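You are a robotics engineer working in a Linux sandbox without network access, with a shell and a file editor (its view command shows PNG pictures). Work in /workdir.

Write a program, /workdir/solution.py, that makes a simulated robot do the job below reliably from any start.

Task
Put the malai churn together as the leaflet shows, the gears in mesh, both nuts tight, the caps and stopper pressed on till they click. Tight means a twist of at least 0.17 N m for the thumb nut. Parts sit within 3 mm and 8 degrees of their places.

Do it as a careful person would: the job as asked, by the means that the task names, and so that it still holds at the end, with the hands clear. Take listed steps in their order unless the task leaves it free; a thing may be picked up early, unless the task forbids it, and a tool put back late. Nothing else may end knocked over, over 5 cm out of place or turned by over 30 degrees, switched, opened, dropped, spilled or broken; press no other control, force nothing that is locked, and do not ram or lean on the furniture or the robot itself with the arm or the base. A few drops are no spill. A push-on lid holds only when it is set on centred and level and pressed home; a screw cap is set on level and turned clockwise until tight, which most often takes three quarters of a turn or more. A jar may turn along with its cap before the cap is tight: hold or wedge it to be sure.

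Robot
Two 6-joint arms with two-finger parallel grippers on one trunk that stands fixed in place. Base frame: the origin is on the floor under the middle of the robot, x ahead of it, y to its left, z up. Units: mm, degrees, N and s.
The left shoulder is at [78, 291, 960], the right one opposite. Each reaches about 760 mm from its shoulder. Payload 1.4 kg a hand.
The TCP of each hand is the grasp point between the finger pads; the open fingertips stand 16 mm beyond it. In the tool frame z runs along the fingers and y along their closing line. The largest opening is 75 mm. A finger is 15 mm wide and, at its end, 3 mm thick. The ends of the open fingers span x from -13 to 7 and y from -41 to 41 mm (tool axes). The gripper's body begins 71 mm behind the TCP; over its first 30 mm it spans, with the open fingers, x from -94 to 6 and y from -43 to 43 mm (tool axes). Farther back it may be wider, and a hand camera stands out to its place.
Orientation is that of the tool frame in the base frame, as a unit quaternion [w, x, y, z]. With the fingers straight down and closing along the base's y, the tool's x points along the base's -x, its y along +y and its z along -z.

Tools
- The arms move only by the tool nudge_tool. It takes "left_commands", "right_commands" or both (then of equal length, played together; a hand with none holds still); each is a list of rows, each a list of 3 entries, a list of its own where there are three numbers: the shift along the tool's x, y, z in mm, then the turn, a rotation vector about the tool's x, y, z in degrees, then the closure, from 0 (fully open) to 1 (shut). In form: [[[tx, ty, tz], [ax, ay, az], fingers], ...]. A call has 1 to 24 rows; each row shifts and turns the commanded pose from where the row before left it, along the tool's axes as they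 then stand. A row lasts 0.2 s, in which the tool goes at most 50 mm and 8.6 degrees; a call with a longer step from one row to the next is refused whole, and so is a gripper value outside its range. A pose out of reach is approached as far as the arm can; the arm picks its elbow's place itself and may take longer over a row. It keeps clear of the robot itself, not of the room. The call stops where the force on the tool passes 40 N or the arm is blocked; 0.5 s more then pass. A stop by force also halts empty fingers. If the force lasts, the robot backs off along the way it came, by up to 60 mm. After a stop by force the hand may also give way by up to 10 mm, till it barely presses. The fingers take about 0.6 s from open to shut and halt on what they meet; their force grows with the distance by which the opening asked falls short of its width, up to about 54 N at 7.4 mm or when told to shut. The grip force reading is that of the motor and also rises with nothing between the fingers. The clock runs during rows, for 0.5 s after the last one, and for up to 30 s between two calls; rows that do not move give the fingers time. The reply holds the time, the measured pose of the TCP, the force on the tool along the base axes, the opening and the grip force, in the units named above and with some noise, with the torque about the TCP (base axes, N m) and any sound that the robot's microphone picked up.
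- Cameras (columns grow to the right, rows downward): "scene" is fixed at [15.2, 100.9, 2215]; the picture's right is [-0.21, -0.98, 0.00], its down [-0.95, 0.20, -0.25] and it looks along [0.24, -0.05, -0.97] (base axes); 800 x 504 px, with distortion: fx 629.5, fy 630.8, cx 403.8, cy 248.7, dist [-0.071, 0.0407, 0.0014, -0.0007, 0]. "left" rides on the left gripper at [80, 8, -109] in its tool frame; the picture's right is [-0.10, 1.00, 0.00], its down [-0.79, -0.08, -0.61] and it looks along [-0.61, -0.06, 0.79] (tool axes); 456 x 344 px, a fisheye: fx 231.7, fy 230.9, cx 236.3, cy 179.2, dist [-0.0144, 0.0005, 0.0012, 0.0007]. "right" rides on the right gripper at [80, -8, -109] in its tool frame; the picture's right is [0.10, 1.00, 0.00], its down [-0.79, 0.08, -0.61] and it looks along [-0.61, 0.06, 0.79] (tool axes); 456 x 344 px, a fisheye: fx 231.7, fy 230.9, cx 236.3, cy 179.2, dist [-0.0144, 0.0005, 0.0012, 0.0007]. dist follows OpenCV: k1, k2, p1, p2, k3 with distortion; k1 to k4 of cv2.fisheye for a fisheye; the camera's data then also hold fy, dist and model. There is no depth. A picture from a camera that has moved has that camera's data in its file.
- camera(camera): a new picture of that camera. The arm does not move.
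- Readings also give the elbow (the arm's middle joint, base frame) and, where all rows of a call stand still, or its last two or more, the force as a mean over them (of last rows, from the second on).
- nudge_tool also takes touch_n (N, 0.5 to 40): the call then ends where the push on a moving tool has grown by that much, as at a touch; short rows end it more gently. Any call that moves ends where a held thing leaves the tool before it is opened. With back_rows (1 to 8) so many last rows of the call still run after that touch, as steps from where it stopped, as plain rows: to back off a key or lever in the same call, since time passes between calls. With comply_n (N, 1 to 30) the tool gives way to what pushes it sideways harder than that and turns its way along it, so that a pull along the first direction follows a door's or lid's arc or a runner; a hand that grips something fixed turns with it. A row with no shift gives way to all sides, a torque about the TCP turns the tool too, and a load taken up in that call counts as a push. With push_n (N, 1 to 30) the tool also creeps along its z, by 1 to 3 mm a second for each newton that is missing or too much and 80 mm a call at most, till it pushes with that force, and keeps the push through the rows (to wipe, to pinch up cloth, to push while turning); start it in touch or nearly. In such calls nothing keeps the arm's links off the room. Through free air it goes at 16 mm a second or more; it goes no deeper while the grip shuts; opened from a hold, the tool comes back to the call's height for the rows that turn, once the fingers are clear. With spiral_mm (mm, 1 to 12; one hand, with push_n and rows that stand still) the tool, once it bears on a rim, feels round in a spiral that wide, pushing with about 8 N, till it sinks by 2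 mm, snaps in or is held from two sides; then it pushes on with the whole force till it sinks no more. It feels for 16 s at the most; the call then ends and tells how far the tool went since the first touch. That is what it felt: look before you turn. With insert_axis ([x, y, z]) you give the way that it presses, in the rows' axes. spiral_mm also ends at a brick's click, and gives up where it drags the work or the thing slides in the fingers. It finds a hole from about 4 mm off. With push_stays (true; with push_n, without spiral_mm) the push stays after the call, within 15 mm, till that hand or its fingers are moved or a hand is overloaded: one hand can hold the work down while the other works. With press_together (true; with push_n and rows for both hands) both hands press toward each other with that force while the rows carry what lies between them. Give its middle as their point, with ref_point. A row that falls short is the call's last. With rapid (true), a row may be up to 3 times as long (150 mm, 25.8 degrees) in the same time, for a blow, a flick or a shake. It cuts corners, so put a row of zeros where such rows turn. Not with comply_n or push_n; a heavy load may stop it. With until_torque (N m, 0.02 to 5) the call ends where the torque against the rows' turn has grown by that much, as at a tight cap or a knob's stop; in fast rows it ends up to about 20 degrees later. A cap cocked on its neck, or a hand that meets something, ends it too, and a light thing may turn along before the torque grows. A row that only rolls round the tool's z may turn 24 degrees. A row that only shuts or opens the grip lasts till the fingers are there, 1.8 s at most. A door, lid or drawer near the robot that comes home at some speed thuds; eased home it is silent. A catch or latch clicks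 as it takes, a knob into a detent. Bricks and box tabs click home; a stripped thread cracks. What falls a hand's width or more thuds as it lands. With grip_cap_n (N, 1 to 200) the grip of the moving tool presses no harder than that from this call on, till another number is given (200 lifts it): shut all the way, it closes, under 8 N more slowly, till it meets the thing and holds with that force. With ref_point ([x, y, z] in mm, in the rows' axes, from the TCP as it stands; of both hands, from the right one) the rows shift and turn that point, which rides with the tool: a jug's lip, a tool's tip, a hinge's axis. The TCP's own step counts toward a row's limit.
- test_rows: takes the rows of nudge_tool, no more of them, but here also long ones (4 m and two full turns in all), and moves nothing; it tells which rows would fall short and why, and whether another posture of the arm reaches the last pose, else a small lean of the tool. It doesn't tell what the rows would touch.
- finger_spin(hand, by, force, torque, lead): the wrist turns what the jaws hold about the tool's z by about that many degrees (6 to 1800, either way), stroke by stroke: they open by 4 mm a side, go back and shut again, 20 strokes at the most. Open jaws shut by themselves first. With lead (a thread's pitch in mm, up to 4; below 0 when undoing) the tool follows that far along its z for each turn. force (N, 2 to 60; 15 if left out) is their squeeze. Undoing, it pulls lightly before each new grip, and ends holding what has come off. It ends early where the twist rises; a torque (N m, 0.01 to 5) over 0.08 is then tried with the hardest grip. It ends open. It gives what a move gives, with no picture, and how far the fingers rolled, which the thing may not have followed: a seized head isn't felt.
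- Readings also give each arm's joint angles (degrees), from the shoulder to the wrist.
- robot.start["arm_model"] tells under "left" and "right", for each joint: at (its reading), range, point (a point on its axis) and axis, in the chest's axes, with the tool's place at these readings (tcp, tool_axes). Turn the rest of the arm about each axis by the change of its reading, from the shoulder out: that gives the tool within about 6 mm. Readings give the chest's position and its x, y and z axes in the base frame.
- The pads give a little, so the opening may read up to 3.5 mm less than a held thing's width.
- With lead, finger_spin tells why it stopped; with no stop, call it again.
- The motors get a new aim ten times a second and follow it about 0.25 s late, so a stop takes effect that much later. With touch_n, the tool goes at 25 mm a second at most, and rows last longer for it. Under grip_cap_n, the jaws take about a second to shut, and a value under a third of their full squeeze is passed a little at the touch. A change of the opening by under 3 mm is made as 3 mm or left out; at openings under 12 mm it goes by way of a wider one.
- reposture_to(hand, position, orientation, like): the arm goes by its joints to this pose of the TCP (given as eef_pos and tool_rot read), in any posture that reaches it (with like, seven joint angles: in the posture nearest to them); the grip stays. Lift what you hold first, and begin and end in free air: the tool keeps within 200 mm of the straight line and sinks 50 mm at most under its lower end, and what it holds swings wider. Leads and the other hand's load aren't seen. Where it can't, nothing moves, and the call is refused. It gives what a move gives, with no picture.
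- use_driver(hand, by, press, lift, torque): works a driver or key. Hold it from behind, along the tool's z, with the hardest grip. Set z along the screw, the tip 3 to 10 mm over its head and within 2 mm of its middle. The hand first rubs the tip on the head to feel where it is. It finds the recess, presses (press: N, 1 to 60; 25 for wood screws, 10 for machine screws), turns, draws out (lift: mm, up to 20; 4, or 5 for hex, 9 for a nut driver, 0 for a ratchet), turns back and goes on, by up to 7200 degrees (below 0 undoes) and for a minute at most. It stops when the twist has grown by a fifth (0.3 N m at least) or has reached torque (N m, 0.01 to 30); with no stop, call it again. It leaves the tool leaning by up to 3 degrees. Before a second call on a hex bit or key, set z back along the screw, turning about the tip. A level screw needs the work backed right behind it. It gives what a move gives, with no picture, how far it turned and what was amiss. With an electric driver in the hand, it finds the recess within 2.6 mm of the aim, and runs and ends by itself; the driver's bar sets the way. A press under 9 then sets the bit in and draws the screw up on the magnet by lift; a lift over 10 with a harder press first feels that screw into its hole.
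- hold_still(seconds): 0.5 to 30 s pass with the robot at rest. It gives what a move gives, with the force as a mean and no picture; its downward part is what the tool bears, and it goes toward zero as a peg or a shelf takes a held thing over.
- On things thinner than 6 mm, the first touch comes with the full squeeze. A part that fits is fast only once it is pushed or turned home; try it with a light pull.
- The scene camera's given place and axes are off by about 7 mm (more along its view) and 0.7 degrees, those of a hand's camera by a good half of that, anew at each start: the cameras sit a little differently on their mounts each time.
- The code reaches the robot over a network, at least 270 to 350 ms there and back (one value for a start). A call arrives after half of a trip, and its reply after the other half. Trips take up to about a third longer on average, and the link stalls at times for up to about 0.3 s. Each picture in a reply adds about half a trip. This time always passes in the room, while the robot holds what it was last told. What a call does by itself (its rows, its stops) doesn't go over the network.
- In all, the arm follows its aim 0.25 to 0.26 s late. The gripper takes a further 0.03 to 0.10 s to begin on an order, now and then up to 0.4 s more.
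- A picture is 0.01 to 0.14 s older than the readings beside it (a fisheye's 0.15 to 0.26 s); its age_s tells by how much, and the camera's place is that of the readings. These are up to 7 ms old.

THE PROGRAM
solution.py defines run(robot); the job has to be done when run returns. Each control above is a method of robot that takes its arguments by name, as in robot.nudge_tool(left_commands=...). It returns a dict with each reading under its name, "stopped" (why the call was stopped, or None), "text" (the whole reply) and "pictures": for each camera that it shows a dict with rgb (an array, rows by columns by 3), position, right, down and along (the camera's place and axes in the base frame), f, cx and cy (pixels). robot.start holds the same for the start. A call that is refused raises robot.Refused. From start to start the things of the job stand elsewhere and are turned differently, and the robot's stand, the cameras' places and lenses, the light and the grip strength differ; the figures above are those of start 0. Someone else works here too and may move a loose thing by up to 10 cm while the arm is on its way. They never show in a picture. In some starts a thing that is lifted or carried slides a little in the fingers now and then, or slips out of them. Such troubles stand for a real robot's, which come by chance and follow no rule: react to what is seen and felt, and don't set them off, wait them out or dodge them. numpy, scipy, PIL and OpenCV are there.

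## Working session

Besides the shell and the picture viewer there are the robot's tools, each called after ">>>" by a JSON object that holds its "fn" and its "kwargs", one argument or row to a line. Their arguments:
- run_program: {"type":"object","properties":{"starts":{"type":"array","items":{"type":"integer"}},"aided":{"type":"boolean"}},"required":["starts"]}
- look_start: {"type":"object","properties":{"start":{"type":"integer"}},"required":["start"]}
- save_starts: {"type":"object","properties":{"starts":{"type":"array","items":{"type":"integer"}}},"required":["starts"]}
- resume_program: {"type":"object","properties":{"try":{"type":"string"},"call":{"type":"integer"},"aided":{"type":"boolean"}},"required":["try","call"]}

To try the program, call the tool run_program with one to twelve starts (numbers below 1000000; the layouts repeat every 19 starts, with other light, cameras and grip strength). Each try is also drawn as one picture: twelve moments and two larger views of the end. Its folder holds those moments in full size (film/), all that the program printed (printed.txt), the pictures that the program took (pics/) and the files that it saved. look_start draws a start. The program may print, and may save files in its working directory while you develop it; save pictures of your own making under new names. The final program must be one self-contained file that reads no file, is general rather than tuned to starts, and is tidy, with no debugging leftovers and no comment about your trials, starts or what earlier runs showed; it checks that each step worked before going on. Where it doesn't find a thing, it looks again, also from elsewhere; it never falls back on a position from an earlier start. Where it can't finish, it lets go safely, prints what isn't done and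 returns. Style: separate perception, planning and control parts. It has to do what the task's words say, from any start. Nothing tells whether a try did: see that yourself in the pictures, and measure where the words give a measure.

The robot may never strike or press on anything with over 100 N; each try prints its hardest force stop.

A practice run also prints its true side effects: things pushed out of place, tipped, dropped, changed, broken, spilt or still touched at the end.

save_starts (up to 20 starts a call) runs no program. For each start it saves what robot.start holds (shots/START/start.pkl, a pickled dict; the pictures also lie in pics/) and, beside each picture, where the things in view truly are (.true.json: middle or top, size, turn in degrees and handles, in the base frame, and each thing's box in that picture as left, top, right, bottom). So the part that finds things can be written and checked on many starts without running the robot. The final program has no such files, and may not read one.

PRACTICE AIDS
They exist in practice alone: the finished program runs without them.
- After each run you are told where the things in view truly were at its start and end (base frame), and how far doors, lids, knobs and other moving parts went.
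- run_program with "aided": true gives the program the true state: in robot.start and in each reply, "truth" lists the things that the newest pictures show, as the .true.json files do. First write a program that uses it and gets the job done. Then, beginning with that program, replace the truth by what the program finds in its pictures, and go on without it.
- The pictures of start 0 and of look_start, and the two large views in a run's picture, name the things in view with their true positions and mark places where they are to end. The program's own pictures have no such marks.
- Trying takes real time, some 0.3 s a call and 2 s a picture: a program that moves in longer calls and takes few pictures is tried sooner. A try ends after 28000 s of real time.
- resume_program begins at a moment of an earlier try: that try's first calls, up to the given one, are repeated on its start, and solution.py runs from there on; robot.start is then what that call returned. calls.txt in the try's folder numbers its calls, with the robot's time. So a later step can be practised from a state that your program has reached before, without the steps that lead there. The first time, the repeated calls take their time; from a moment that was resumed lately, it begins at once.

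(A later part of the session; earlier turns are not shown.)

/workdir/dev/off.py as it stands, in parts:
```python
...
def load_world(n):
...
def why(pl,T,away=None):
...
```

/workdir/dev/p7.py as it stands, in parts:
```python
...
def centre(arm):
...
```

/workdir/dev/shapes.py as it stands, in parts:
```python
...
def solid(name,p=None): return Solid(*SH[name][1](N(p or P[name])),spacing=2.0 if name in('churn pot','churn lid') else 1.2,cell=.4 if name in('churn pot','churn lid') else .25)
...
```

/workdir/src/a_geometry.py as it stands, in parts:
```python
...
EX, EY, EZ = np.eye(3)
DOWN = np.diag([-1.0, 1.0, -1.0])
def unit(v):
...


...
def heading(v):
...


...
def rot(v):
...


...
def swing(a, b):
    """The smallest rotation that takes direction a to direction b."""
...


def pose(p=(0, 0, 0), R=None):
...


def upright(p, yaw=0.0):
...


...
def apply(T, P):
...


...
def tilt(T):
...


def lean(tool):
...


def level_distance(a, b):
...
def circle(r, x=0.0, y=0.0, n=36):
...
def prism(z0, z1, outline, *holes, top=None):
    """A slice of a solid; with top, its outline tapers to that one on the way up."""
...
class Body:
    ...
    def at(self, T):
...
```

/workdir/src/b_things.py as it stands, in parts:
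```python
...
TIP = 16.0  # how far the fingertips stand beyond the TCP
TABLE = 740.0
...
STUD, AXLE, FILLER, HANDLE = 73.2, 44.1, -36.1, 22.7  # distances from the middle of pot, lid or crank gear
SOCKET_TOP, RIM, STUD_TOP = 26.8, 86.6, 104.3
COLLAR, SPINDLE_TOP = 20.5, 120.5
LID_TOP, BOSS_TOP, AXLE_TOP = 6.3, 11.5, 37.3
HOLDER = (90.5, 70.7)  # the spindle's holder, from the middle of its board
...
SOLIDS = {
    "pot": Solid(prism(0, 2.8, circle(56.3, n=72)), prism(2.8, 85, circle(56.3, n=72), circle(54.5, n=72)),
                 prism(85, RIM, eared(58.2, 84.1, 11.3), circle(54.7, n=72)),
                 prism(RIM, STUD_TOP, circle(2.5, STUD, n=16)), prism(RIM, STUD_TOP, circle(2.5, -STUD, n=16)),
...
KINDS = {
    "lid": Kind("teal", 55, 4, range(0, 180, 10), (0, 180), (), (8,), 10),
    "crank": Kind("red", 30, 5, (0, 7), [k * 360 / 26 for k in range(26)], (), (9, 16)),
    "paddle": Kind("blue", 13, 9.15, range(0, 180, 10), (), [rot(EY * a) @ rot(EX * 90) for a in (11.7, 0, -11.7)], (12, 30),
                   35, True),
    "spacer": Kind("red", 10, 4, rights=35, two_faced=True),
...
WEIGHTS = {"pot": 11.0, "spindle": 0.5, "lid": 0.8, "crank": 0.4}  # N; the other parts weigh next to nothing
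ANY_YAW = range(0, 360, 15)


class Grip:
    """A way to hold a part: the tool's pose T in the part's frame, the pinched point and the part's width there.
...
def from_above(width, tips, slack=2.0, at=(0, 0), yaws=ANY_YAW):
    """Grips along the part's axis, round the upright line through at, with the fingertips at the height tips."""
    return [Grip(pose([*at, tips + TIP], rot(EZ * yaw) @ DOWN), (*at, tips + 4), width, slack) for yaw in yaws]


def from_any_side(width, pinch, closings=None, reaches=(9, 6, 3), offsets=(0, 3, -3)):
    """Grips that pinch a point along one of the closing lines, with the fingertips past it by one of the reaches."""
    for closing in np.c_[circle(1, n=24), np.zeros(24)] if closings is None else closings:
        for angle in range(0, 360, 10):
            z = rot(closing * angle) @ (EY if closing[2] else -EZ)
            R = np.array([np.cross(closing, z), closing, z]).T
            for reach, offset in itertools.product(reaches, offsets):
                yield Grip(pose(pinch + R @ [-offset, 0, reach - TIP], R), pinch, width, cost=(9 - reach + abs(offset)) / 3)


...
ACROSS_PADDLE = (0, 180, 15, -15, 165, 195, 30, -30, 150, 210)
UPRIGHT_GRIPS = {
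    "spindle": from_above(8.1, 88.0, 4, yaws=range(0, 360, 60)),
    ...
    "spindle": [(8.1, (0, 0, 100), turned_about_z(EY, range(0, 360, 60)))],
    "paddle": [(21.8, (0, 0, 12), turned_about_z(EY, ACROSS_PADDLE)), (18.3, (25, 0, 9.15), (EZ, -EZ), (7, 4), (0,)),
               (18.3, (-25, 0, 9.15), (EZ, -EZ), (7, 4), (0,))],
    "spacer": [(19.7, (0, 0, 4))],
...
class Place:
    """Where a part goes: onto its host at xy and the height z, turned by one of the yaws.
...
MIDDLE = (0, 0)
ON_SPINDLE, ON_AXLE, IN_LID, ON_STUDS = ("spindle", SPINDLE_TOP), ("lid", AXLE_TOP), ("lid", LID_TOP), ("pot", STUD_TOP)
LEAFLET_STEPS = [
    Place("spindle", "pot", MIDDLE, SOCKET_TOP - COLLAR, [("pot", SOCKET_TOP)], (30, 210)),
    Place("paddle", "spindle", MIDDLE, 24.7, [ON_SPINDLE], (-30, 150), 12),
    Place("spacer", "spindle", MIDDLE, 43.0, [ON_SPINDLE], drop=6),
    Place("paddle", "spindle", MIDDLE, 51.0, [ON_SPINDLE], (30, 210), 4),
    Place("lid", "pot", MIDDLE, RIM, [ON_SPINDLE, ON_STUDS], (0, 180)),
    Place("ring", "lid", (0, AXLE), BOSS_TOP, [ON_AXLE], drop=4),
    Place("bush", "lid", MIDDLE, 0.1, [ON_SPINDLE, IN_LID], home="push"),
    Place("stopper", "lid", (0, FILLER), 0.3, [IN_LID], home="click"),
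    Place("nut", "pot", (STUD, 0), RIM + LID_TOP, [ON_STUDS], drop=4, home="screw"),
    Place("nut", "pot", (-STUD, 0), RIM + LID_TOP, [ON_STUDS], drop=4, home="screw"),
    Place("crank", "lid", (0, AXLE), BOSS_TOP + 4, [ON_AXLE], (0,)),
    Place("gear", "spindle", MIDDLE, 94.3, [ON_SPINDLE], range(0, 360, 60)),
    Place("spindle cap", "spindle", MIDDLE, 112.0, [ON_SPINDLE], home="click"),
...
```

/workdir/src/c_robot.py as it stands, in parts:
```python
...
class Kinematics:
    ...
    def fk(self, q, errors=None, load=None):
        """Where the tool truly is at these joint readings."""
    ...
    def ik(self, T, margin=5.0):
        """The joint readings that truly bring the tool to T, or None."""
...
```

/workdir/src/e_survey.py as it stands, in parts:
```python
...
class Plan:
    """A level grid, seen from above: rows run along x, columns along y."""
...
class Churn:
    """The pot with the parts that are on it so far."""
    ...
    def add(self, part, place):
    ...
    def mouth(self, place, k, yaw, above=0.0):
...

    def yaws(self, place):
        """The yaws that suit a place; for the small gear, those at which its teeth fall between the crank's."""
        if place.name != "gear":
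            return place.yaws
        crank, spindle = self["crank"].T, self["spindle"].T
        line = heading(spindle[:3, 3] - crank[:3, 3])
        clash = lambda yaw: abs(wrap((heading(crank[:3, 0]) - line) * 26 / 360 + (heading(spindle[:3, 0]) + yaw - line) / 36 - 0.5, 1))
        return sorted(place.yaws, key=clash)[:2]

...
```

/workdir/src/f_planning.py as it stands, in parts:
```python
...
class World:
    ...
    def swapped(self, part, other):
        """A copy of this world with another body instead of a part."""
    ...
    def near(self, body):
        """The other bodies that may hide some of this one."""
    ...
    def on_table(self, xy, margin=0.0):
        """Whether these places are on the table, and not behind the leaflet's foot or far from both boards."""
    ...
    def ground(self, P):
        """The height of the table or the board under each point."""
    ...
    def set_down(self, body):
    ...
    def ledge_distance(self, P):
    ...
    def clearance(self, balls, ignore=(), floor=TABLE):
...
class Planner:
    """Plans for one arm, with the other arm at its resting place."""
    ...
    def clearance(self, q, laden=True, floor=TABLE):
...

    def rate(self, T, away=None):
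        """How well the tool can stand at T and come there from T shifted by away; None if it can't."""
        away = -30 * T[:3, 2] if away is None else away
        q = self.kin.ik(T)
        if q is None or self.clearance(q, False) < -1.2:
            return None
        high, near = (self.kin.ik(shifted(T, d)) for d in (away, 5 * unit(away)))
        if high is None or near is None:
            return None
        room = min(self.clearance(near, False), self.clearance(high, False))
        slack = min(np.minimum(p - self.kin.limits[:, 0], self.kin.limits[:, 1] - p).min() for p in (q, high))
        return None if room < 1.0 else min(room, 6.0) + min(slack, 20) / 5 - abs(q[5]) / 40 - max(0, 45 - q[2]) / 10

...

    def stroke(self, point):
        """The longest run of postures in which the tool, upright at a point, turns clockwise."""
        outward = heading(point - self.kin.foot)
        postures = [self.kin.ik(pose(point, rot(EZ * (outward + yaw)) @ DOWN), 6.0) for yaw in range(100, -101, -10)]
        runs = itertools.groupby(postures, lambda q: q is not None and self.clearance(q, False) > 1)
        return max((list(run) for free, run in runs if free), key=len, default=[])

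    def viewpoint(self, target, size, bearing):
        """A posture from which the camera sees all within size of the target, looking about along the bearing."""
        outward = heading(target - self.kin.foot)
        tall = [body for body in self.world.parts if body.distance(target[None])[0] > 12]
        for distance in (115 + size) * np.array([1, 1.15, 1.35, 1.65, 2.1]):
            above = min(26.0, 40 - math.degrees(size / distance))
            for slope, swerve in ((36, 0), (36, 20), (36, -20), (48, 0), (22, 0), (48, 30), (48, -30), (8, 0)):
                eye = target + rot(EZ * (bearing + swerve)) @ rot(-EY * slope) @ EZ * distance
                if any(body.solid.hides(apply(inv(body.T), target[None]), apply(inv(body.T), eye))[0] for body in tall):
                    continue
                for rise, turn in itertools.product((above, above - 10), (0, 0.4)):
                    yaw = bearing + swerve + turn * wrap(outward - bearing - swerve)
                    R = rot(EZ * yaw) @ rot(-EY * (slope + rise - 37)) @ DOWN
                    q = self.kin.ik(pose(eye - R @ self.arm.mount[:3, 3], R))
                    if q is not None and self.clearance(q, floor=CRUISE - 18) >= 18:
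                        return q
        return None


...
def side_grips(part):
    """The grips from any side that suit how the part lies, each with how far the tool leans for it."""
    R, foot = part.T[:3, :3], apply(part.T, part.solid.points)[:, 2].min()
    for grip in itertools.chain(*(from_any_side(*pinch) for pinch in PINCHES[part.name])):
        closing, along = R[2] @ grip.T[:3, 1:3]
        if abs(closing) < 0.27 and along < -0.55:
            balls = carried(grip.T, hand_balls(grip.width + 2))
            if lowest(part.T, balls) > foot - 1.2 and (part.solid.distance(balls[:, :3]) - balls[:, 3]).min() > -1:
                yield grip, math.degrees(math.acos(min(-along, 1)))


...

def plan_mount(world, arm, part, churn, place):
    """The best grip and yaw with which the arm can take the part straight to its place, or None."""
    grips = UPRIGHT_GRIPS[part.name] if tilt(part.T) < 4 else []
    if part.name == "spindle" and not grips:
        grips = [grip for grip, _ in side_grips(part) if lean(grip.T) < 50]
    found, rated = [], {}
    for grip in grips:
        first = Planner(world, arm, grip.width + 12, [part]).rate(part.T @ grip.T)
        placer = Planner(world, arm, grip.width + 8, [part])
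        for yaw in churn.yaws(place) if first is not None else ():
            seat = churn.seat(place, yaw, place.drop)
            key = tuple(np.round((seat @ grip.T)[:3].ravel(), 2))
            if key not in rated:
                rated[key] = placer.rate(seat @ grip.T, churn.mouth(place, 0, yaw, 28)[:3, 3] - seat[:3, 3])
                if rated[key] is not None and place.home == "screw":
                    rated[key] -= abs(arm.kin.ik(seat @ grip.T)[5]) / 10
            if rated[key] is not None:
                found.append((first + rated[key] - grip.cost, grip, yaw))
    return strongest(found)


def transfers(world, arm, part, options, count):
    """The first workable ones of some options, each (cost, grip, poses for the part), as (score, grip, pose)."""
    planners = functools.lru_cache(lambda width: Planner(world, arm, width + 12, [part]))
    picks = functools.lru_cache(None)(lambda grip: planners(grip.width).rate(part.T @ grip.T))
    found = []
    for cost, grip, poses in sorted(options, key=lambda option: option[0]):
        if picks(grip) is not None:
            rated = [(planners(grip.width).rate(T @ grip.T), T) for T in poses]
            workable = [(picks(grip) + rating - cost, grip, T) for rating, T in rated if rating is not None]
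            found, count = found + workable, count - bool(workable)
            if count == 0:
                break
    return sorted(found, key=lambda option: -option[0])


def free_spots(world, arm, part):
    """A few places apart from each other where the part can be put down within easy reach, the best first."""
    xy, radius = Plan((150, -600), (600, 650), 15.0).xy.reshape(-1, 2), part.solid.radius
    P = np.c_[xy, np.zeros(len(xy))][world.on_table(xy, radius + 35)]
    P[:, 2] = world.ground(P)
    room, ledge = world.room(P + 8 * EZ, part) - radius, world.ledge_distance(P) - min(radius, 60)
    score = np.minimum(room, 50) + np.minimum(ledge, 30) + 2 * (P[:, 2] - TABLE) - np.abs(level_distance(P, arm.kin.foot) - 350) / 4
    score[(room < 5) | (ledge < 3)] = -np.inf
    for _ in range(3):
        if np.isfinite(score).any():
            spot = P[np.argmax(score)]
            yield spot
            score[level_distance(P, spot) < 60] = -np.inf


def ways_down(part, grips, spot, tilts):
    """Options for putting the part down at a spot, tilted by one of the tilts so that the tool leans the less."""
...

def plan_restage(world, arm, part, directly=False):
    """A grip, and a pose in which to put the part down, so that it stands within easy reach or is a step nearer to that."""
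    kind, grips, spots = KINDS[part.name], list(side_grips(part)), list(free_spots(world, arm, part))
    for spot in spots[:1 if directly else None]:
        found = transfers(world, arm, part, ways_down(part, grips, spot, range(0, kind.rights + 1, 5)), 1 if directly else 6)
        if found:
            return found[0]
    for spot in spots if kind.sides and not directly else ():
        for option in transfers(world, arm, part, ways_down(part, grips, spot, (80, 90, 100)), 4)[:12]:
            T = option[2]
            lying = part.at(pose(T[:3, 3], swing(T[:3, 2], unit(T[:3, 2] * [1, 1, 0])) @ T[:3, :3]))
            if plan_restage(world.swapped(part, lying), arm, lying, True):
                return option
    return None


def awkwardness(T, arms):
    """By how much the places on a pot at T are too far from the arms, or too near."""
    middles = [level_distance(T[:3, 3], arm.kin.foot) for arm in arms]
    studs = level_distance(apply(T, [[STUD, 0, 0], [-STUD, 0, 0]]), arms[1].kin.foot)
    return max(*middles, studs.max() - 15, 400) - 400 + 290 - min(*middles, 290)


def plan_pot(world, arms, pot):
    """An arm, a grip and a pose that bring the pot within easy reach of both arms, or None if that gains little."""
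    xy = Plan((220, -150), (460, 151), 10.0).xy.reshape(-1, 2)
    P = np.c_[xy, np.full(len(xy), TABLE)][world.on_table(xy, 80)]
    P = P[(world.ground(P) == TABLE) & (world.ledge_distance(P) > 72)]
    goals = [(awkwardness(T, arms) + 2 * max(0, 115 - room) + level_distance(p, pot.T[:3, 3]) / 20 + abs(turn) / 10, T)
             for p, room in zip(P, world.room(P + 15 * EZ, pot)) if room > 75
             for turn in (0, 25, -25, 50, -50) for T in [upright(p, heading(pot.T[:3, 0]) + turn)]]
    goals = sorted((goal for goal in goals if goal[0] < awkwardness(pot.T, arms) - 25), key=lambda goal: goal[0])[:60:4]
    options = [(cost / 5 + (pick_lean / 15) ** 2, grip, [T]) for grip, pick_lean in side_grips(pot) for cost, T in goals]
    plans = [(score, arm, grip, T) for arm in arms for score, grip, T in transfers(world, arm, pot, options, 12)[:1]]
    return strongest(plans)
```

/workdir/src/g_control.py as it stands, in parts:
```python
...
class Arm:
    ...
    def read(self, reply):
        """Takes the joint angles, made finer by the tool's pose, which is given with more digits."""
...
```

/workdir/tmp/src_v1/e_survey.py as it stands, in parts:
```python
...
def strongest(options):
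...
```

```bash
cd /workdir; cat dev/r1.py dev/r2.py; python3 - <<'E'
import re
p='src/b_things.py'; s=open(p).read()
s=s.replace("SOCKET_TOP, RIM, STUD_TOP = 26.8, 86.6, 104.3","SOCKET_TOP, RIM, STUD_TOP = 26.4, 85.5, 104.3")
s=s.replace("LID_TOP, BOSS_TOP, AXLE_TOP = 6.3, 11.5, 37.3","LID_TOP, BOSS_TOP, AXLE_TOP = 6.0, 11.5, 37.3")
s=s.replace("prism(2.8, 85, circle(56.3, n=72), circle(54.5, n=72)),\n                 prism(85, RIM,","prism(2.8, 84, circle(56.3, n=72), circle(54.5, n=72)),\n                 prism(84, RIM,")
s=s.replace('''    """Grips along the part's axis, round the upright line through at, with the fingertips at the height tips."""
    return [Grip(pose([*at, tips + TIP], rot(EZ * yaw) @ DOWN), (*at, tips + 4), width, slack) for yaw in yaws]
''','''    """Grips round the upright line through at, plumb or slanting, with the fingertips at the height tips."""
    grips, pinch = [], np.array([*at, tips + 4])
    for slant, yaw in itertools.product(SLANTS, yaws):
        R, offset = rot(EZ * yaw) @ rot(-EY * slant) @ DOWN, slant / 10
        reach = (4 - (5.6 - abs(offset)) * abs(R[2, 0])) / -R[2, 2]
        grips.append(Grip(pose(pinch - R @ [offset, 0, TIP - reach], R), pinch, width, slack, abs(slant) / 5))
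    return grips
''')
s=s.replace("ANY_YAW = range(0, 360, 15)\n","ANY_YAW = range(0, 360, 15)\nSLANTS = (0, 13, -13, 26, -26)\n")
s=s.replace('''def from_any_side(width, pinch, closings=None, reaches=(9, 6, 3), offsets=(0, 3, -3)):''','''def from_any_side(width, pinch, closings=None, reaches=(9, 6, 3), offsets=(0, 3, -3, -6)):''')
s=s.replace('''            z = rot(closing * angle) @ (EY if closing[2] else -EZ)
            R = np.array([np.cross(closing, z), closing, z]).T
            for reach, offset in itertools.product(reaches, offsets):
                yield Grip(pose(pinch + R @ [-offset, 0, reach - TIP], R), pinch, width, cost=(9 - reach + abs(offset)) / 3)
''','''            z = rot(closing * angle) @ (EX if closing[2] else -EZ)
            R = np.array([np.cross(closing, z), closing, z]).T
            for reach, offset in itertools.product(reaches, offsets):
                if offset >= -3 - 0.9 * reach:
                    cost = (9 - reach + abs(offset)) / 3 + 8 * abs(closing[1] * closing[2])
                    yield Grip(pose(pinch + R @ [-offset, 0, reach - TIP], R), pinch, width, cost=cost)
''')
s=s.replace('''UPRIGHT_GRIPS = {''','''ACROSS_BLADE = [rot(EX * skew) @ EZ for skew in (0, 180, 18, -18, 162, 198)]
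UPRIGHT_GRIPS = {''')
s=s.replace('''(18.3, (25, 0, 9.15), (EZ, -EZ), (7, 4), (0,)),
               (18.3, (-25, 0, 9.15), (EZ, -EZ), (7, 4), (0,))],''','''(18.3, (25, 0, 9.15), ACROSS_BLADE, (7, 4), (0,)),
               (18.3, (-25, 0, 9.15), ACROSS_BLADE, (7, 4), (0,))],''')
s=s.replace('''Place("gear", "spindle", MIDDLE, 94.3,''','''Place("gear", "spindle", MIDDLE, 93.4,''')
s=s.replace('''[ON_STUDS], drop=4, home="screw")''','''[ON_STUDS], drop=6, home="screw")''')
s=s.replace('''Place("bush", "lid", MIDDLE, 0.1,''','''Place("bush", "lid", MIDDLE, LID_TOP - 6.2,''').replace('''(0, FILLER), 0.3, [IN_LID]''','''(0, FILLER), LID_TOP - 6.0, [IN_LID]''')
open(p,'w').write(s)
E
grep -n "84" src/b_things.py | head
```

```text
exec(open('/workdir/dev/off.py').read())
def scene(L):
    vs=[v for v in L['views'] if v.tag=='survey']; W=World(); W.boards=L['boards']
    for arm in L['rig'].arms: arm.white=table_colour([v for v in vs if v.arm is arm],W.boards)
    W.front,W.wall=find_table_edges(vs,W.boards); sl,leaf=find_leaflet(vs,W.boards); W.fixtures.append(leaf)
    sp,pot=find_pot(vs,(180,-300),(700,300)); ss,spindle,holder=find_spindle(vs,W.boards); W.parts+=[pot,spindle,holder]
    return W,vs,(sl,sp,ss)
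if __name__=='__main__':
  for path in sorted(glob.glob('/workdir/runs/01[23]_*')):
    L=dataset(path.split('/')[-1])[0]; t0=time.time(); W,vs,sc=scene(L); pot,spindle,_=W.parts; leaf=W.fixtures[1]
    T={AB[t['name']]:t for t in L['parts']}; c=np.array(T['pot']['centre']); lf=truth_of(L).get('churn leaflet',[dict(centre=[0,0,0],yaw=0)])[0]
    print(L['n'],np.round(sc,2),'front',W.front-c[0],'wall',W.wall-c[1],'pot',(pot.T[:3,3]-c)[:2].round(1),round(wrap(heading(pot.T[:3,0])-T['pot']['yaw'],180),1),'spi',(spindle.T[:3,3]-T['spindle']['centre'])[:2].round(1),apply(inv(W.boards[0].T),spindle.T[:3,3])[:2].round(1),round(wrap(heading(W.boards[0].T[:3,0])-T['spindle']['yaw'],60)),'leaf',(apply(leaf.T,[96,0,0])-lf['centre'])[:2].round(),round(heading(leaf.T[:3,0])-lf['yaw']-90),'%.1fs'%(time.time()-t0))
exec(open('/workdir/dev/r1.py').read().split("if __name__")[0])
for path in sorted(glob.glob('/workdir/runs/01[23]_*')):
    L=dataset(path.split('/')[-1])[0]; W,vs,sc=scene(L)
    print('--- layout',L['n'])
    for name in KINDS:
        t0=time.time()
        S=list(sightings(vs,name,W,(100,-760),(900,760)))
        out=[]
        for c,p in S:
            d=[(np.linalg.norm(p[:2]-t['centre'][:2]),AB[t['name']]) for t in L['parts']]; d,n=min(d)
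            out.append('%.2f %s'%(c,('%s*'%n if n==name else n)+'(%d)'%d if d<35 else '?[%d,%d]'%tuple(p[:2])))
        print('  %-12s'%name,' | '.join(out))
8:SLAB = Solid(prism(845, 897, rectangle(-80, 164, -428, 428)), spacing=20, cell=2)
33:    "pot": Solid(prism(0, 2.8, circle(56.3, n=72)), prism(2.8, 84, circle(56.3, n=72), circle(54.5, n=72)),
34:                 prism(84, RIM, eared(58.2, 84.1, 11.3), circle(54.7, n=72)),
```

```bash
cd /workdir; python3 - <<'E'
p='src/f_planning.py'; s=open(p).read()
old=s[s.index("    def stroke(self, point):"):s.index("    def viewpoint(")]
s=s.replace(old,'''    def stroke(self, point):
        """The longest run of postures in which the tool turns clockwise round the plumb line through a point."""
        outward, runs = heading(point - self.kin.foot), [[]]
        for slant in (0, 10, 18):
            turns = [rot(EZ * (outward + yaw)) @ rot(-EY * slant) @ DOWN for yaw in range(100, -101, -10)]
            postures = [self.kin.ik(pose(point + EZ * slant / 12 - R[:, 2] * (TIP - 4), R), 6.0) for R in turns]
            groups = itertools.groupby(postures, lambda q: q is not None and self.clearance(q, False) > 1)
            runs += [list(run) for free, run in groups if free]
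            if max(map(len, runs)) > 10:
                break
        return max(runs, key=len)

''')
s=s.replace("if abs(closing) < 0.27 and along < -0.55:","if abs(closing) < (0.36 if part.name == \"paddle\" else 0.27) and along < -0.55:")
old=s[s.index("def plan_mount("):s.index("def transfers(")]
s=s.replace(old,'''def placings(world, arm, part, churn, place):
    """For each grip with which the arm can reach the part's place: (how well, the grip, the part's yaw there)."""
    grips = UPRIGHT_GRIPS[part.name]
    planner, rated = Planner(world, arm, grips[0].width + 8, [part]), {}
    seats = {yaw: churn.seat(place, yaw, place.drop) for yaw in churn.yaws(place)}
    away = churn.hover(place, 0)[:3, 3] - churn.seat(place, 0, place.drop)[:3, 3]
    for grip, (yaw, seat) in itertools.product(grips, seats.items()):
        key = tuple(np.round((seat @ grip.T)[:3].ravel(), 2))
        if key not in rated:
            rated[key] = planner.rate(seat @ grip.T, away)
        if rated[key] is not None:
            yield rated[key] - grip.cost, grip, yaw


def plan_mount(world, arm, part, churn, place):
    """The best grip and yaw with which the arm can take the part straight to its place, or None."""
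    if tilt(part.T) > 4:
        return None
    planner = Planner(world, arm, UPRIGHT_GRIPS[part.name][0].width + 12, [part])
    pick = functools.lru_cache(None)(lambda grip: planner.rate(part.T @ grip.T))
    return strongest((pick(grip) + rating, grip, yaw) for rating, grip, yaw in placings(world, arm, part, churn, place)
                     if pick(grip) is not None)


''')
s=s.replace('''def free_spots(world, arm, part):
    """A few places apart from each other where the part can be put down within easy reach, the best first."""''','''def free_spots(world, arms, part):
    """A few places apart from each other where the part can be put down within the arms' easy reach, the best first."""''')
s=s.replace('''    score = np.minimum(room, 50) + np.minimum(ledge, 30) + 2 * (P[:, 2] - TABLE) - np.abs(level_distance(P, arm.kin.foot) - 350) / 4
''','''    stretch = np.max([np.abs(level_distance(P, arm.kin.foot) - 350) for arm in arms], axis=0)
    score = np.minimum(room, 50) + np.minimum(ledge, 30) + 2 * (P[:, 2] - TABLE) - stretch / 4 - (stretch / 40) ** 3
''')
s=s.replace('''def plan_restage(world, arm, part, directly=False):
    """A grip, and a pose in which to put the part down, so that it stands within easy reach or is a step nearer to that."""
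    kind, grips, spots = KINDS[part.name], list(side_grips(part)), list(free_spots(world, arm, part))''','''def plan_restage(world, arm, part, taker, directly=False):
    """A grip, and a pose in which to put the part down, so that it stands ready for the taker or is a step nearer to that."""
    kind, grips, spots = KINDS[part.name], list(side_grips(part)), list(free_spots(world, [arm, taker], part))''')
s=s.replace("if plan_restage(world.swapped(part, lying), arm, lying, True):","if plan_restage(world.swapped(part, lying), taker, lying, taker, True):")
old=s[s.index("def awkwardness("):]
s=s.replace(old,'''def awkwardness(T, arms):
    """By how much the places on a pot at T are too far from the arms, or too near."""
    middles = [level_distance(T[:3, 3], arm.kin.foot) for arm in arms]
    studs = level_distance(apply(T, [[STUD, 0, 0], [-STUD, 0, 0]]), arms[1].kin.foot)
    return max(*middles, studs.max() - 15, 400) - 400 + 290 - min(*middles, studs.min() + 30, 290)


def plan_pot(world, arms, pot):
    """An arm, a grip and a pose that bring the pot within easy reach of both arms, or None if that gains little."""
    xy = Plan((220, -150), (460, 151), 10.0).xy.reshape(-1, 2)
    P = np.c_[xy, np.full(len(xy), TABLE)][world.on_table(xy, 75)]
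    P = P[(world.ground(P) == TABLE) & (world.ledge_distance(P) > 70)]
    goals = [(awkwardness(T, arms) + 2 * max(0, 115 - room) + level_distance(p, pot.T[:3, 3]) / 20 + abs(turn) / 8, T)
             for p, room in zip(P, world.room(P + 15 * EZ, pot)) if room > 75
             for turn in (0, 25, -25, 50, -50, 75, -75) for T in [upright(p, heading(pot.T[:3, 0]) + turn)]]
    goals = sorted((goal for goal in goals if goal[0] < awkwardness(pot.T, arms) - 35), key=lambda goal: goal[0])[:80:4]
    options = [(cost / 5 + (pick_lean / 15) ** 2, grip, [T]) for grip, pick_lean in side_grips(pot) for cost, T in goals]
    plans = [(score, arm, grip, T) for arm in arms for score, grip, T in transfers(world, arm, pot, options, 12)[:1]]
    return strongest(plans)
''')
open(p,'w').write(s)
p='src/e_survey.py'; s=open(p).read()
s=s.replace('''    def yaws(self, place):
''','''    def hover(self, place, yaw):
        """Where a part waits over its place, clear of the whole churn."""
        top = max(apply(part.T, part.solid.points)[:, 2].max() for part in self.parts)
        return self.mouth(place, 0, yaw, max(28.0, top + 12 - self.mouth(place, 0, yaw)[2, 3]))

    def yaws(self, place):
''')
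open(p,'w').write(s)
E
cat > dev/t4.py <<'E'
exec(open('/workdir/dev/off.py').read())
for n in map(int,sys.argv[1:]):
    W,arms=load_world(n); t00=time.time()
    pot=W.parts[0]; t0=time.time(); pl=plan_pot(W,arms,pot)
    print(n,'pot',pot.T[:2,3].round(),'awk %.0f'%awkwardness(pot.T,arms),pl and (pl[1].hand,pl[3][:2,3],'awk %.0f'%awkwardness(pl[3],arms),'lean %.0f'%lean(pl[2].T)),'%.1fs'%(time.time()-t0))
    if pl: pot.T=pl[3]
    ch=Churn(pot)
    for place in LEAFLET_STEPS:
        parts=sorted([p for p in W.parts if p.name==place.name and p not in ch.parts],key=lambda p:tilt(p.T))
        if not parts: print('   missing',place.name); continue
        p=parts[0]; t0=time.time()
        for k in range(3):
            order=sorted(arms,key=lambda a:level_distance(p.middle,a.kin.foot))
            for arm in order:
                pm=plan_mount(W,arm,p,ch,place)
                if pm: break
            if pm: break
            takers=[a for a in order if any(placings(W,a,p,ch,place))]
            if not takers: print('   NO TAKER',p.name); break
            for arm in order:
                pr=plan_restage(W,arm,p,takers[0])
                if pr: break
            print('   restage',p.name,arm.hand,'r %.0f'%level_distance(p.middle,arm.kin.foot),'tilt %.0f'%tilt(p.T),pr and '-> %.0f score %.1f leans %.0f %.0f cost %.1f'%(tilt(pr[2]),pr[0],lean(p.T@pr[1].T),lean(pr[2]@pr[1].T),pr[1].cost),'%.1fs'%(time.time()-t0),flush=True)
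            if not pr: break
            T=pr[2]; z=T[:3,2]; tl=tilt(T)
            p.T=pose(T[:3,3],swing(z,EZ if tl<50 else -EZ if tl>130 else unit(z*[1,1,0]))@T[:3,:3])
            if tl>130: p.T=p.T@pose(EZ*2*KINDS[p.name].centre[2],rot(EX*180))
            W.set_down(p)
        if not pm: print('   NO MOUNT',p.name,p.middle)
        elif pm[0]<12 or pm[1].cost: print('   mount',p.name,arm.hand,'%.1f'%pm[0],'lean %.0f'%lean(pm[1].T))
        p.T=ch.seat(place,pm[2] if pm else place.yaws[0]); ch.add(p,place)
        if p.name=='nut':
            st=[Planner(W,a,47,[p]).stroke(p.T[:3,3]+EZ*9) for a in arms]
            if len(st[1])<21: print('   strokes',[(len(x),x and int(lean(a.kin.fk(x[0])))) for x,a in zip(st,arms)])
    print('   total %.0fs'%(time.time()-t00))
E
export OMP_NUM_THREADS=1; (python3 dev/t4.py 0 1 2 3 4 5 > tmp/o1.txt 2>&1 &) ; python3 dev/t4.py 6 7 8 9 10 11 > tmp/o2.txt 2>&1; sleep 15; cat tmp/o1.txt tmp/o2.txt
```

```text
0 pot [464.  73.] awk 188 ('left', array([360.,   0.]), 'awk 25', 'lean 10') 0.2s
   mount spindle left 16.0 lean 13
   restage paddle left r 273 tilt 88 -> 35 score 5.4 leans 15 55 cost 1.7 0.5s
   mount paddle left 14.2 lean 13
   mount spacer left 13.7 lean 13
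   restage paddle left r 337 tilt 89 -> 145 score 10.2 leans 18 55 cost 0.7 0.3s
   mount paddle left 14.0 lean 13
   mount lid left 16.2 lean 13
   mount bush right 17.2 lean 13
   mount stopper right 14.5 lean 26
   mount nut right 17.4 lean 13
   mount nut right 14.7 lean 26
   restage gear right r 268 tilt 38 -> 0 score 12.5 leans 8 30 cost 2.0 0.6s
   mount gear right 16.9 lean 13
   total 6s
1 pot [383. -16.] awk 83 ('right', array([310., -10.]), 'awk 2', 'lean 10') 0.2s
   mount spindle left 16.3 lean 13
   mount paddle left 11.3 lean 13
   restage lid left r 516 tilt 8 -> 0 score 16.8 leans 32 40 cost 0.0 1.0s
   restage ring left r 665 tilt 35 None 3.2s
   NO MOUNT ring [ 271.39 -330.03  747.91]
   restage axle cap right r 527 tilt 180 -> 100 score 8.8 leans 40 40 cost 1.0 1.6s
   restage axle cap right r 350 tilt 90 -> 20 score 10.6 leans 30 40 cost 1.0 2.0s
   total 11s
2 pot [309. 119.] awk 88 ('left', array([270.,  40.]), 'awk 0', 'lean 0') 0.3s
   restage paddle left r 177 tilt 12 -> 5 score 15.8 leans 28 35 cost 0.0 0.9s
   restage lid left r 468 tilt 9 -> 0 score 18.5 leans 9 0 cost 0.0 1.0s
   restage ring right r 481 tilt 49 -> 15 score 9.4 leans 12 35 cost 2.5 0.5s
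   mount ring right 16.1 lean 13
   strokes [(9, 0), (8, 0)]
   mount crank right 14.5 lean 13
   restage gear left r 467 tilt 26 -> 25 score 1.7 leans 46 45 cost 1.0 4.6s
   restage spindle cap right r 473 tilt 180 -> 100 score 7.1 leans 30 50 cost 1.0 1.7s
   restage spindle cap right r 350 tilt 90 -> 20 score 10.0 leans 20 50 cost 2.0 2.1s
   mount axle cap right 17.3 lean 13
   total 14s
3 pot [485. 119.] awk 208 ('left', array([360.,  60.]), 'awk 74', 'lean 10') 0.2s
   mount spindle left 16.0 lean 13
   restage paddle left r 467 tilt 89 -> 150 score 10.5 leans 20 43 cost 3.0 0.3s
   restage paddle left r 288 tilt 90 -> 145 score 7.7 leans 8 55 cost 0.7 0.3s
   mount lid left 17.2 lean 13
   mount ring right 16.3 lean 13
   mount bush right 16.7 lean 13
   missing stopper
   mount nut right 14.6 lean 26
   mount nut right 14.4 lean 26
   strokes [(21, 9), (17, 18)]
   restage crank right r 308 tilt 15 -> 0 score 19.5 leans 9 10 cost 0.0 1.3s
   mount gear right 13.2 lean 13
   mount spindle cap right 16.9 lean 13
   restage axle cap right r 576 tilt 0 -> 5 score 12.9 leans 30 25 cost 1.0 1.3s
   mount axle cap right 17.3 lean 13
   total 7s
4 pot [395.  43.] awk 79 ('left', array([320.,   0.]), 'awk 0', 'lean 10') 0.3s
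   mount spindle left 16.1 lean 13
   restage paddle left r 240 tilt 88 -> 35 score 7.7 leans 9 55 cost 1.7 0.3s
   mount ring right 16.3 lean 13
   mount crank right 15.9 lean 13
   mount axle cap right 12.2 lean 13
   total 6s
5 pot [429.  27.] awk 121 ('left', array([320.,   0.]), 'awk 0', 'lean 10') 0.2s
   mount ring right 15.9 lean 13
   restage bush right r 222 tilt 84 -> 90 score 15.7 leans 19 10 cost 1.0 1.0s
   restage bush right r 350 tilt 90 -> 20 score 11.3 leans 40 30 cost 0.0 1.5s
   restage nut right r 503 tilt 87 -> 10 score 12.8 leans 38 40 cost 1.0 0.3s
   mount crank right 14.4 lean 13
   restage gear right r 198 tilt 38 -> 20 score 9.5 leans 17 30 cost 1.0 0.6s
   mount axle cap right 17.3 lean 13
   total 8s
6 pot [397.  56.] awk 122 ('left', array([320.,   0.]), 'awk 0', 'lean 0') 0.2s
   restage paddle left r 237 tilt 1 -> 0 score 15.4 leans 1 0 cost 2.0 1.1s
   mount spacer left 9.1 lean 0
   restage paddle left r 289 tilt 12 -> 0 score 19.0 leans 6 10 cost 0.0 0.8s
   missing bush
   restage stopper right r 200 tilt 34 -> 15 score 11.6 leans 19 35 cost 0.0 0.6s
   mount stopper right 10.3 lean 26
   strokes [(19, 0), (19, 0)]
   total 8s
7 pot [454. -52.] awk 129 ('left', array([310., -10.]), 'awk 0', 'lean 10') 0.2s
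   mount spindle left 16.6 lean 13
   restage lid left r 483 tilt 7 -> 0 score 19.2 leans 13 20 cost 0.0 1.0s
   strokes [(17, 0), (16, 0)]
   total 7s
8 pot [392.  57.] awk 140 ('left', array([310.,   0.]), 'awk 0', 'lean 10') 0.3s
   restage spacer left r 590 tilt 0 -> 5 score 12.1 leans 30 25 cost 3.0 1.0s
   mount lid left 16.9 lean 13
   restage bush right r 200 tilt 89 -> 90 score 15.9 leans 11 10 cost 2.0 1.0s
   restage bush right r 319 tilt 90 -> 20 score 10.7 leans 40 30 cost 0.0 1.4s
   restage stopper right r 499 tilt 54 -> 20 score 12.4 leans 16 50 cost 1.0 0.5s
   strokes [(16, 0), (16, 0)]
   total 9s
9 pot [430.   3.] awk 136 ('left', array([360.,   0.]), 'awk 24', 'lean 10') 0.2s
   mount spindle left 16.0 lean 13
   mount paddle left 9.9 lean 0
   restage lid left r 565 tilt 9 -> 0 score 18.3 leans 21 30 cost 0.0 1.0s
   mount bush right 17.2 lean 13
   mount stopper right 17.2 lean 13
   mount crank right 16.4 lean 13
   restage axle cap right r 287 tilt 88 -> 90 score 14.9 leans 8 10 cost 1.0 0.9s
   restage axle cap right r 350 tilt 90 -> 20 score 11.1 leans 40 30 cost 1.0 1.3s
   total 8s
10 pot [378.  -4.] awk 79 ('right', array([280., -20.]), 'awk 0', 'lean 10') 0.3s
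   mount spindle left 15.5 lean 13
   restage paddle left r 388 tilt 6 -> 0 score 19.5 leans 6 0 cost 0.0 0.7s
   restage spacer left r 235 tilt 43 -> 5 score 12.5 leans 14 25 cost 2.0 0.5s
   restage paddle left r 134 tilt 89 -> 30 score 9.2 leans 19 43 cost 3.0 0.3s
   strokes [(9, 0), (9, 0)]
   mount gear right 12.8 lean 13
   restage spindle cap right r 447 tilt 180 -> 100 score 6.7 leans 40 40 cost 1.0 1.6s
   restage spindle cap right r 350 tilt 90 -> 20 score 8.6 leans 30 40 cost 1.0 2.0s
   total 9s
11 pot [477.  50.] awk 151 ('left', array([410.,   0.]), 'awk 67', 'lean 10') 0.2s
   mount spindle left 14.5 lean 13
   mount paddle left 13.8 lean 13
   mount spacer left 10.8 lean 26
   restage paddle left r 311 tilt 88 -> 25 score 7.8 leans 24 49 cost 3.0 0.3s
   mount paddle left 13.3 lean 13
   mount lid left 14.5 lean 26
   mount ring right 14.6 lean 13
   mount bush right 16.7 lean 13
   mount stopper right 14.6 lean 26
   restage nut right r 574 tilt 0 -> 5 score 13.6 leans 30 25 cost 0.0 1.6s
   mount nut right 17.1 lean 13
   mount nut right 16.1 lean 13
   restage crank right r 547 tilt 0 -> 0 score 17.9 leans 30 30 cost 0.0 1.7s
   mount gear right 16.4 lean 13
   mount spindle cap right 16.9 lean 13
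   restage axle cap right r 597 tilt 0 -> 5 score 10.0 leans 40 35 cost 1.0 1.2s
   mount axle cap right 17.3 lean 13
   total 9s
```

```bash
cd /workdir; python3 - <<'E'
p='src/f_planning.py'; s=open(p).read()
s=s.replace('''    studs = level_distance(apply(T, [[STUD, 0, 0], [-STUD, 0, 0]]), arms[1].kin.foot)
    return max(*middles, studs.max() - 15, 400) - 400 + 290 - min(*middles, studs.min() + 30, 290)
''','''    studs = apply(T, [[STUD, 0, 0], [-STUD, 0, 0]])
    reaches = level_distance(studs, arms[1].kin.foot)
    return max(*middles, reaches.max() - 15, 400) - 400 + 290 - min(*middles, reaches.min() + 30, studs[:, 0].min() + 35, 290)
''')
open(p,'w').write(s)
E
cat > dev/t5.py <<'E'
exec(open('/workdir/dev/off.py').read())
from collections import Counter
W,arms=load_world(1); p=[b for b in W.parts if b.name=='ring'][0]; arm=arms[1]
print(p.T, W.boards[1].T[:3,3], heading(W.boards[1].T[:3,0]), W.front)
for b in W.parts:
    if level_distance(b.middle,p.middle)<90: print(b.name,b.middle)
G=list(side_grips(p)); pl=Planner(W,arm,22.7+12,[p]); print(len(G))
C=Counter()
for g,l in G:
    T=p.T@g.T; w=why(pl,T); C[w]+=1
    if w=='ok' or 'board' in w and l<12: print(w,'lean %.0f'%l,'rel lean %.0f'%lean(g.T),T[:3,1],g.cost, '%.1f'%pl.clearance(arm.kin.ik(T),False))
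print(C)
E
python3 dev/t5.py | tail -40
```

```text
[[   0.82   -0.02   -0.58  272.55]
 [   0.03    1.      0.01 -330.06]
 [   0.58   -0.03    0.82  746.28]
 [   0.      0.      0.      1.  ]] [ 416.57 -310.43  740.  ] 0.03334601106756546 225.0
gear [ 314.25 -393.56  759.27]
ring [ 271.39 -330.03  747.91]
nut [ 328.28 -334.44  757.84]
530
at board lean 9 rel lean 40 [0.19 0.97 0.12] 1.0 -4.9
at board lean 9 rel lean 40 [0.19 0.97 0.12] 2.0 -6.6
at board lean 9 rel lean 40 [0.19 0.97 0.12] 2.0 -4.0
at board lean 9 rel lean 40 [0.19 0.97 0.12] 2.0 -3.6
at board lean 9 rel lean 40 [0.19 0.97 0.12] 3.0 -4.9
at board lean 9 rel lean 40 [0.19 0.97 0.12] 3.0 -2.8
at board lean 9 rel lean 40 [0.19 0.97 0.12] 2.5 -2.1
at board lean 9 rel lean 40 [0.19 0.97 0.12] 3.5 -3.5
at board lean 9 rel lean 40 [0.19 0.97 0.12] 3.5 -1.8
at board lean 5 rel lean 40 [-0.02  1.   -0.03] 1.0 -5.2
at board lean 5 rel lean 40 [-0.02  1.   -0.03] 2.0 -6.8
at board lean 5 rel lean 40 [-0.02  1.   -0.03] 2.0 -3.6
at board lean 5 rel lean 40 [-0.02  1.   -0.03] 2.0 -4.0
at board lean 5 rel lean 40 [-0.02  1.   -0.03] 3.0 -4.9
at board lean 5 rel lean 40 [-0.02  1.   -0.03] 3.0 -1.4
at board lean 5 rel lean 40 [-0.02  1.   -0.03] 2.5 -3.2
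at board lean 5 rel lean 40 [-0.02  1.   -0.03] 3.5 -4.8
at board lean 12 rel lean 40 [-0.23  0.96 -0.18] 2.0 -3.5
at board lean 12 rel lean 40 [-0.23  0.96 -0.18] 2.0 -3.4
at board lean 12 rel lean 40 [-0.23  0.96 -0.18] 3.0 -4.3
at board lean 12 rel lean 40 [-0.23  0.96 -0.18] 3.0 -2.2
at board lean 12 rel lean 40 [-0.23  0.96 -0.18] 2.5 -2.6
at board lean 12 rel lean 40 [-0.23  0.96 -0.18] 3.5 -4.2
Counter({'at ik far': 289, 'at slab': 89, 'at board': 87, 'at ik j3': 34, 'at gear': 15, 'at nut': 12, 'near slab': 3, 'at stopper': 1})
```

```bash
cd /workdir; python3 - <<'E'
p='src/f_planning.py'; s=open(p).read()
s=s.replace('''    def rate(self, T, away=None):
        """How well the tool can stand at T and come there from T shifted by away; None if it can't."""
        away = -30 * T[:3, 2] if away is None else away
        q = self.kin.ik(T)
        if q is None or self.clearance(q, False) < -1.2:
            return None
''','''    def rate(self, T, away=None, graze=0.0):
        """How well the tool can stand at T and come there from T shifted by away; None if it can't.

        The hand may come nearer to things than usual by graze."""
        away = -30 * T[:3, 2] if away is None else away
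        q = self.kin.ik(T)
        if q is None or self.clearance(q, False) < -1.2 - graze:
            return None
''')
s=s.replace("return None if room < 1.0 else min(room, 6.0)","return None if room < 1.0 - graze else min(room, 6.0)")
s=s.replace("def transfers(world, arm, part, options, count):","def transfers(world, arm, part, options, count, graze=0.0):")
s=s.replace("planners(grip.width).rate(part.T @ grip.T))","planners(grip.width).rate(part.T @ grip.T, graze=graze))")
old=s[s.index("def plan_restage("):s.index("def awkwardness(")]
s=s.replace(old,'''def plan_restage(world, arm, part, taker, graze=0.0, directly=False):
    """Grips, and poses in which to put the part down, so that it stands ready for the taker or is a step nearer to that."""
    kind, grips, spots = KINDS[part.name], list(side_grips(part)), list(free_spots(world, [arm, taker], part))
    for spot in spots[:1 if directly else None]:
        options = ways_down(part, grips, spot, range(0, kind.rights + 1, 5))
        found = transfers(world, arm, part, options, 1 if directly else 6, graze)
        if found:
            return found
    for spot in spots if kind.sides and not directly else ():
        for option in transfers(world, arm, part, ways_down(part, grips, spot, (80, 90, 100)), 4, graze)[:12]:
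            T = option[2]
            lying = part.at(pose(T[:3, 3], swing(T[:3, 2], unit(T[:3, 2] * [1, 1, 0])) @ T[:3, :3]))
            if plan_restage(world.swapped(part, lying), taker, lying, taker, directly=True):
                return [option]
    return []


''')
open(p,'w').write(s)
p='dev/t4.py'; s=open(p).read()
s=s.replace('''            for arm in order:
                pr=plan_restage(W,arm,p,takers[0])
                if pr: break
''','''            for graze,arm in itertools.product((0,1.5,3),order):
                pr=plan_restage(W,arm,p,takers[0],graze)
                if pr: pr=pr[0]; break
''').replace("'tilt %.0f'%tilt(p.T),","'tilt %.0f'%tilt(p.T),graze,").replace("elif pm[0]<12 or pm[1].cost:","elif pm[0]<11:")
open(p,'w').write(s)
E
export OMP_NUM_THREADS=1; python3 dev/t4.py 1 2 10
```

```text
1 pot [383. -16.] awk 83 ('right', array([310., -10.]), 'awk 2', 'lean 10') 0.2s
   restage lid left r 516 tilt 8 0 -> 0 score 16.8 leans 32 40 cost 0.0 1.0s
   restage ring right r 214 tilt 35 1.5 -> 15 score 8.0 leans 9 25 cost 2.5 4.0s
   restage axle cap right r 527 tilt 180 0 -> 100 score 8.8 leans 40 40 cost 1.0 1.6s
   restage axle cap right r 350 tilt 90 0 -> 20 score 10.6 leans 30 40 cost 1.0 2.0s
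   total 13s
2 pot [309. 119.] awk 97 ('left', array([320.,   0.]), 'awk 3', 'lean 10') 0.3s
   restage paddle left r 177 tilt 12 0 -> 5 score 15.8 leans 28 35 cost 0.0 0.9s
   restage lid left r 468 tilt 9 0 -> 0 score 18.5 leans 9 0 cost 0.0 1.1s
   restage ring right r 481 tilt 49 0 -> 15 score 9.4 leans 12 35 cost 2.5 0.6s
   strokes [(19, 0), (18, 0)]
   restage gear left r 467 tilt 26 0 -> 30 score 1.2 leans 46 40 cost 1.0 5.4s
   restage spindle cap right r 473 tilt 180 0 -> 100 score 7.1 leans 30 50 cost 1.0 1.8s
   restage spindle cap right r 350 tilt 90 0 -> 20 score 10.0 leans 20 50 cost 2.0 2.1s
   total 16s
10 pot [378.  -4.] awk 79 ('left', array([320.,   0.]), 'awk 0', 'lean 10') 0.3s
   restage paddle left r 388 tilt 6 0 -> 0 score 19.5 leans 6 0 cost 0.0 0.7s
   restage spacer left r 235 tilt 43 0 -> 5 score 11.2 leans 13 35 cost 2.0 0.6s
   restage paddle left r 134 tilt 89 0 -> 30 score 9.2 leans 19 43 cost 3.0 0.3s
   restage spindle cap right r 447 tilt 180 0 -> 100 score 6.7 leans 40 40 cost 1.0 1.6s
   restage spindle cap right r 350 tilt 90 0 -> 20 score 8.6 leans 30 40 cost 1.0 1.9s
   total 9s
```

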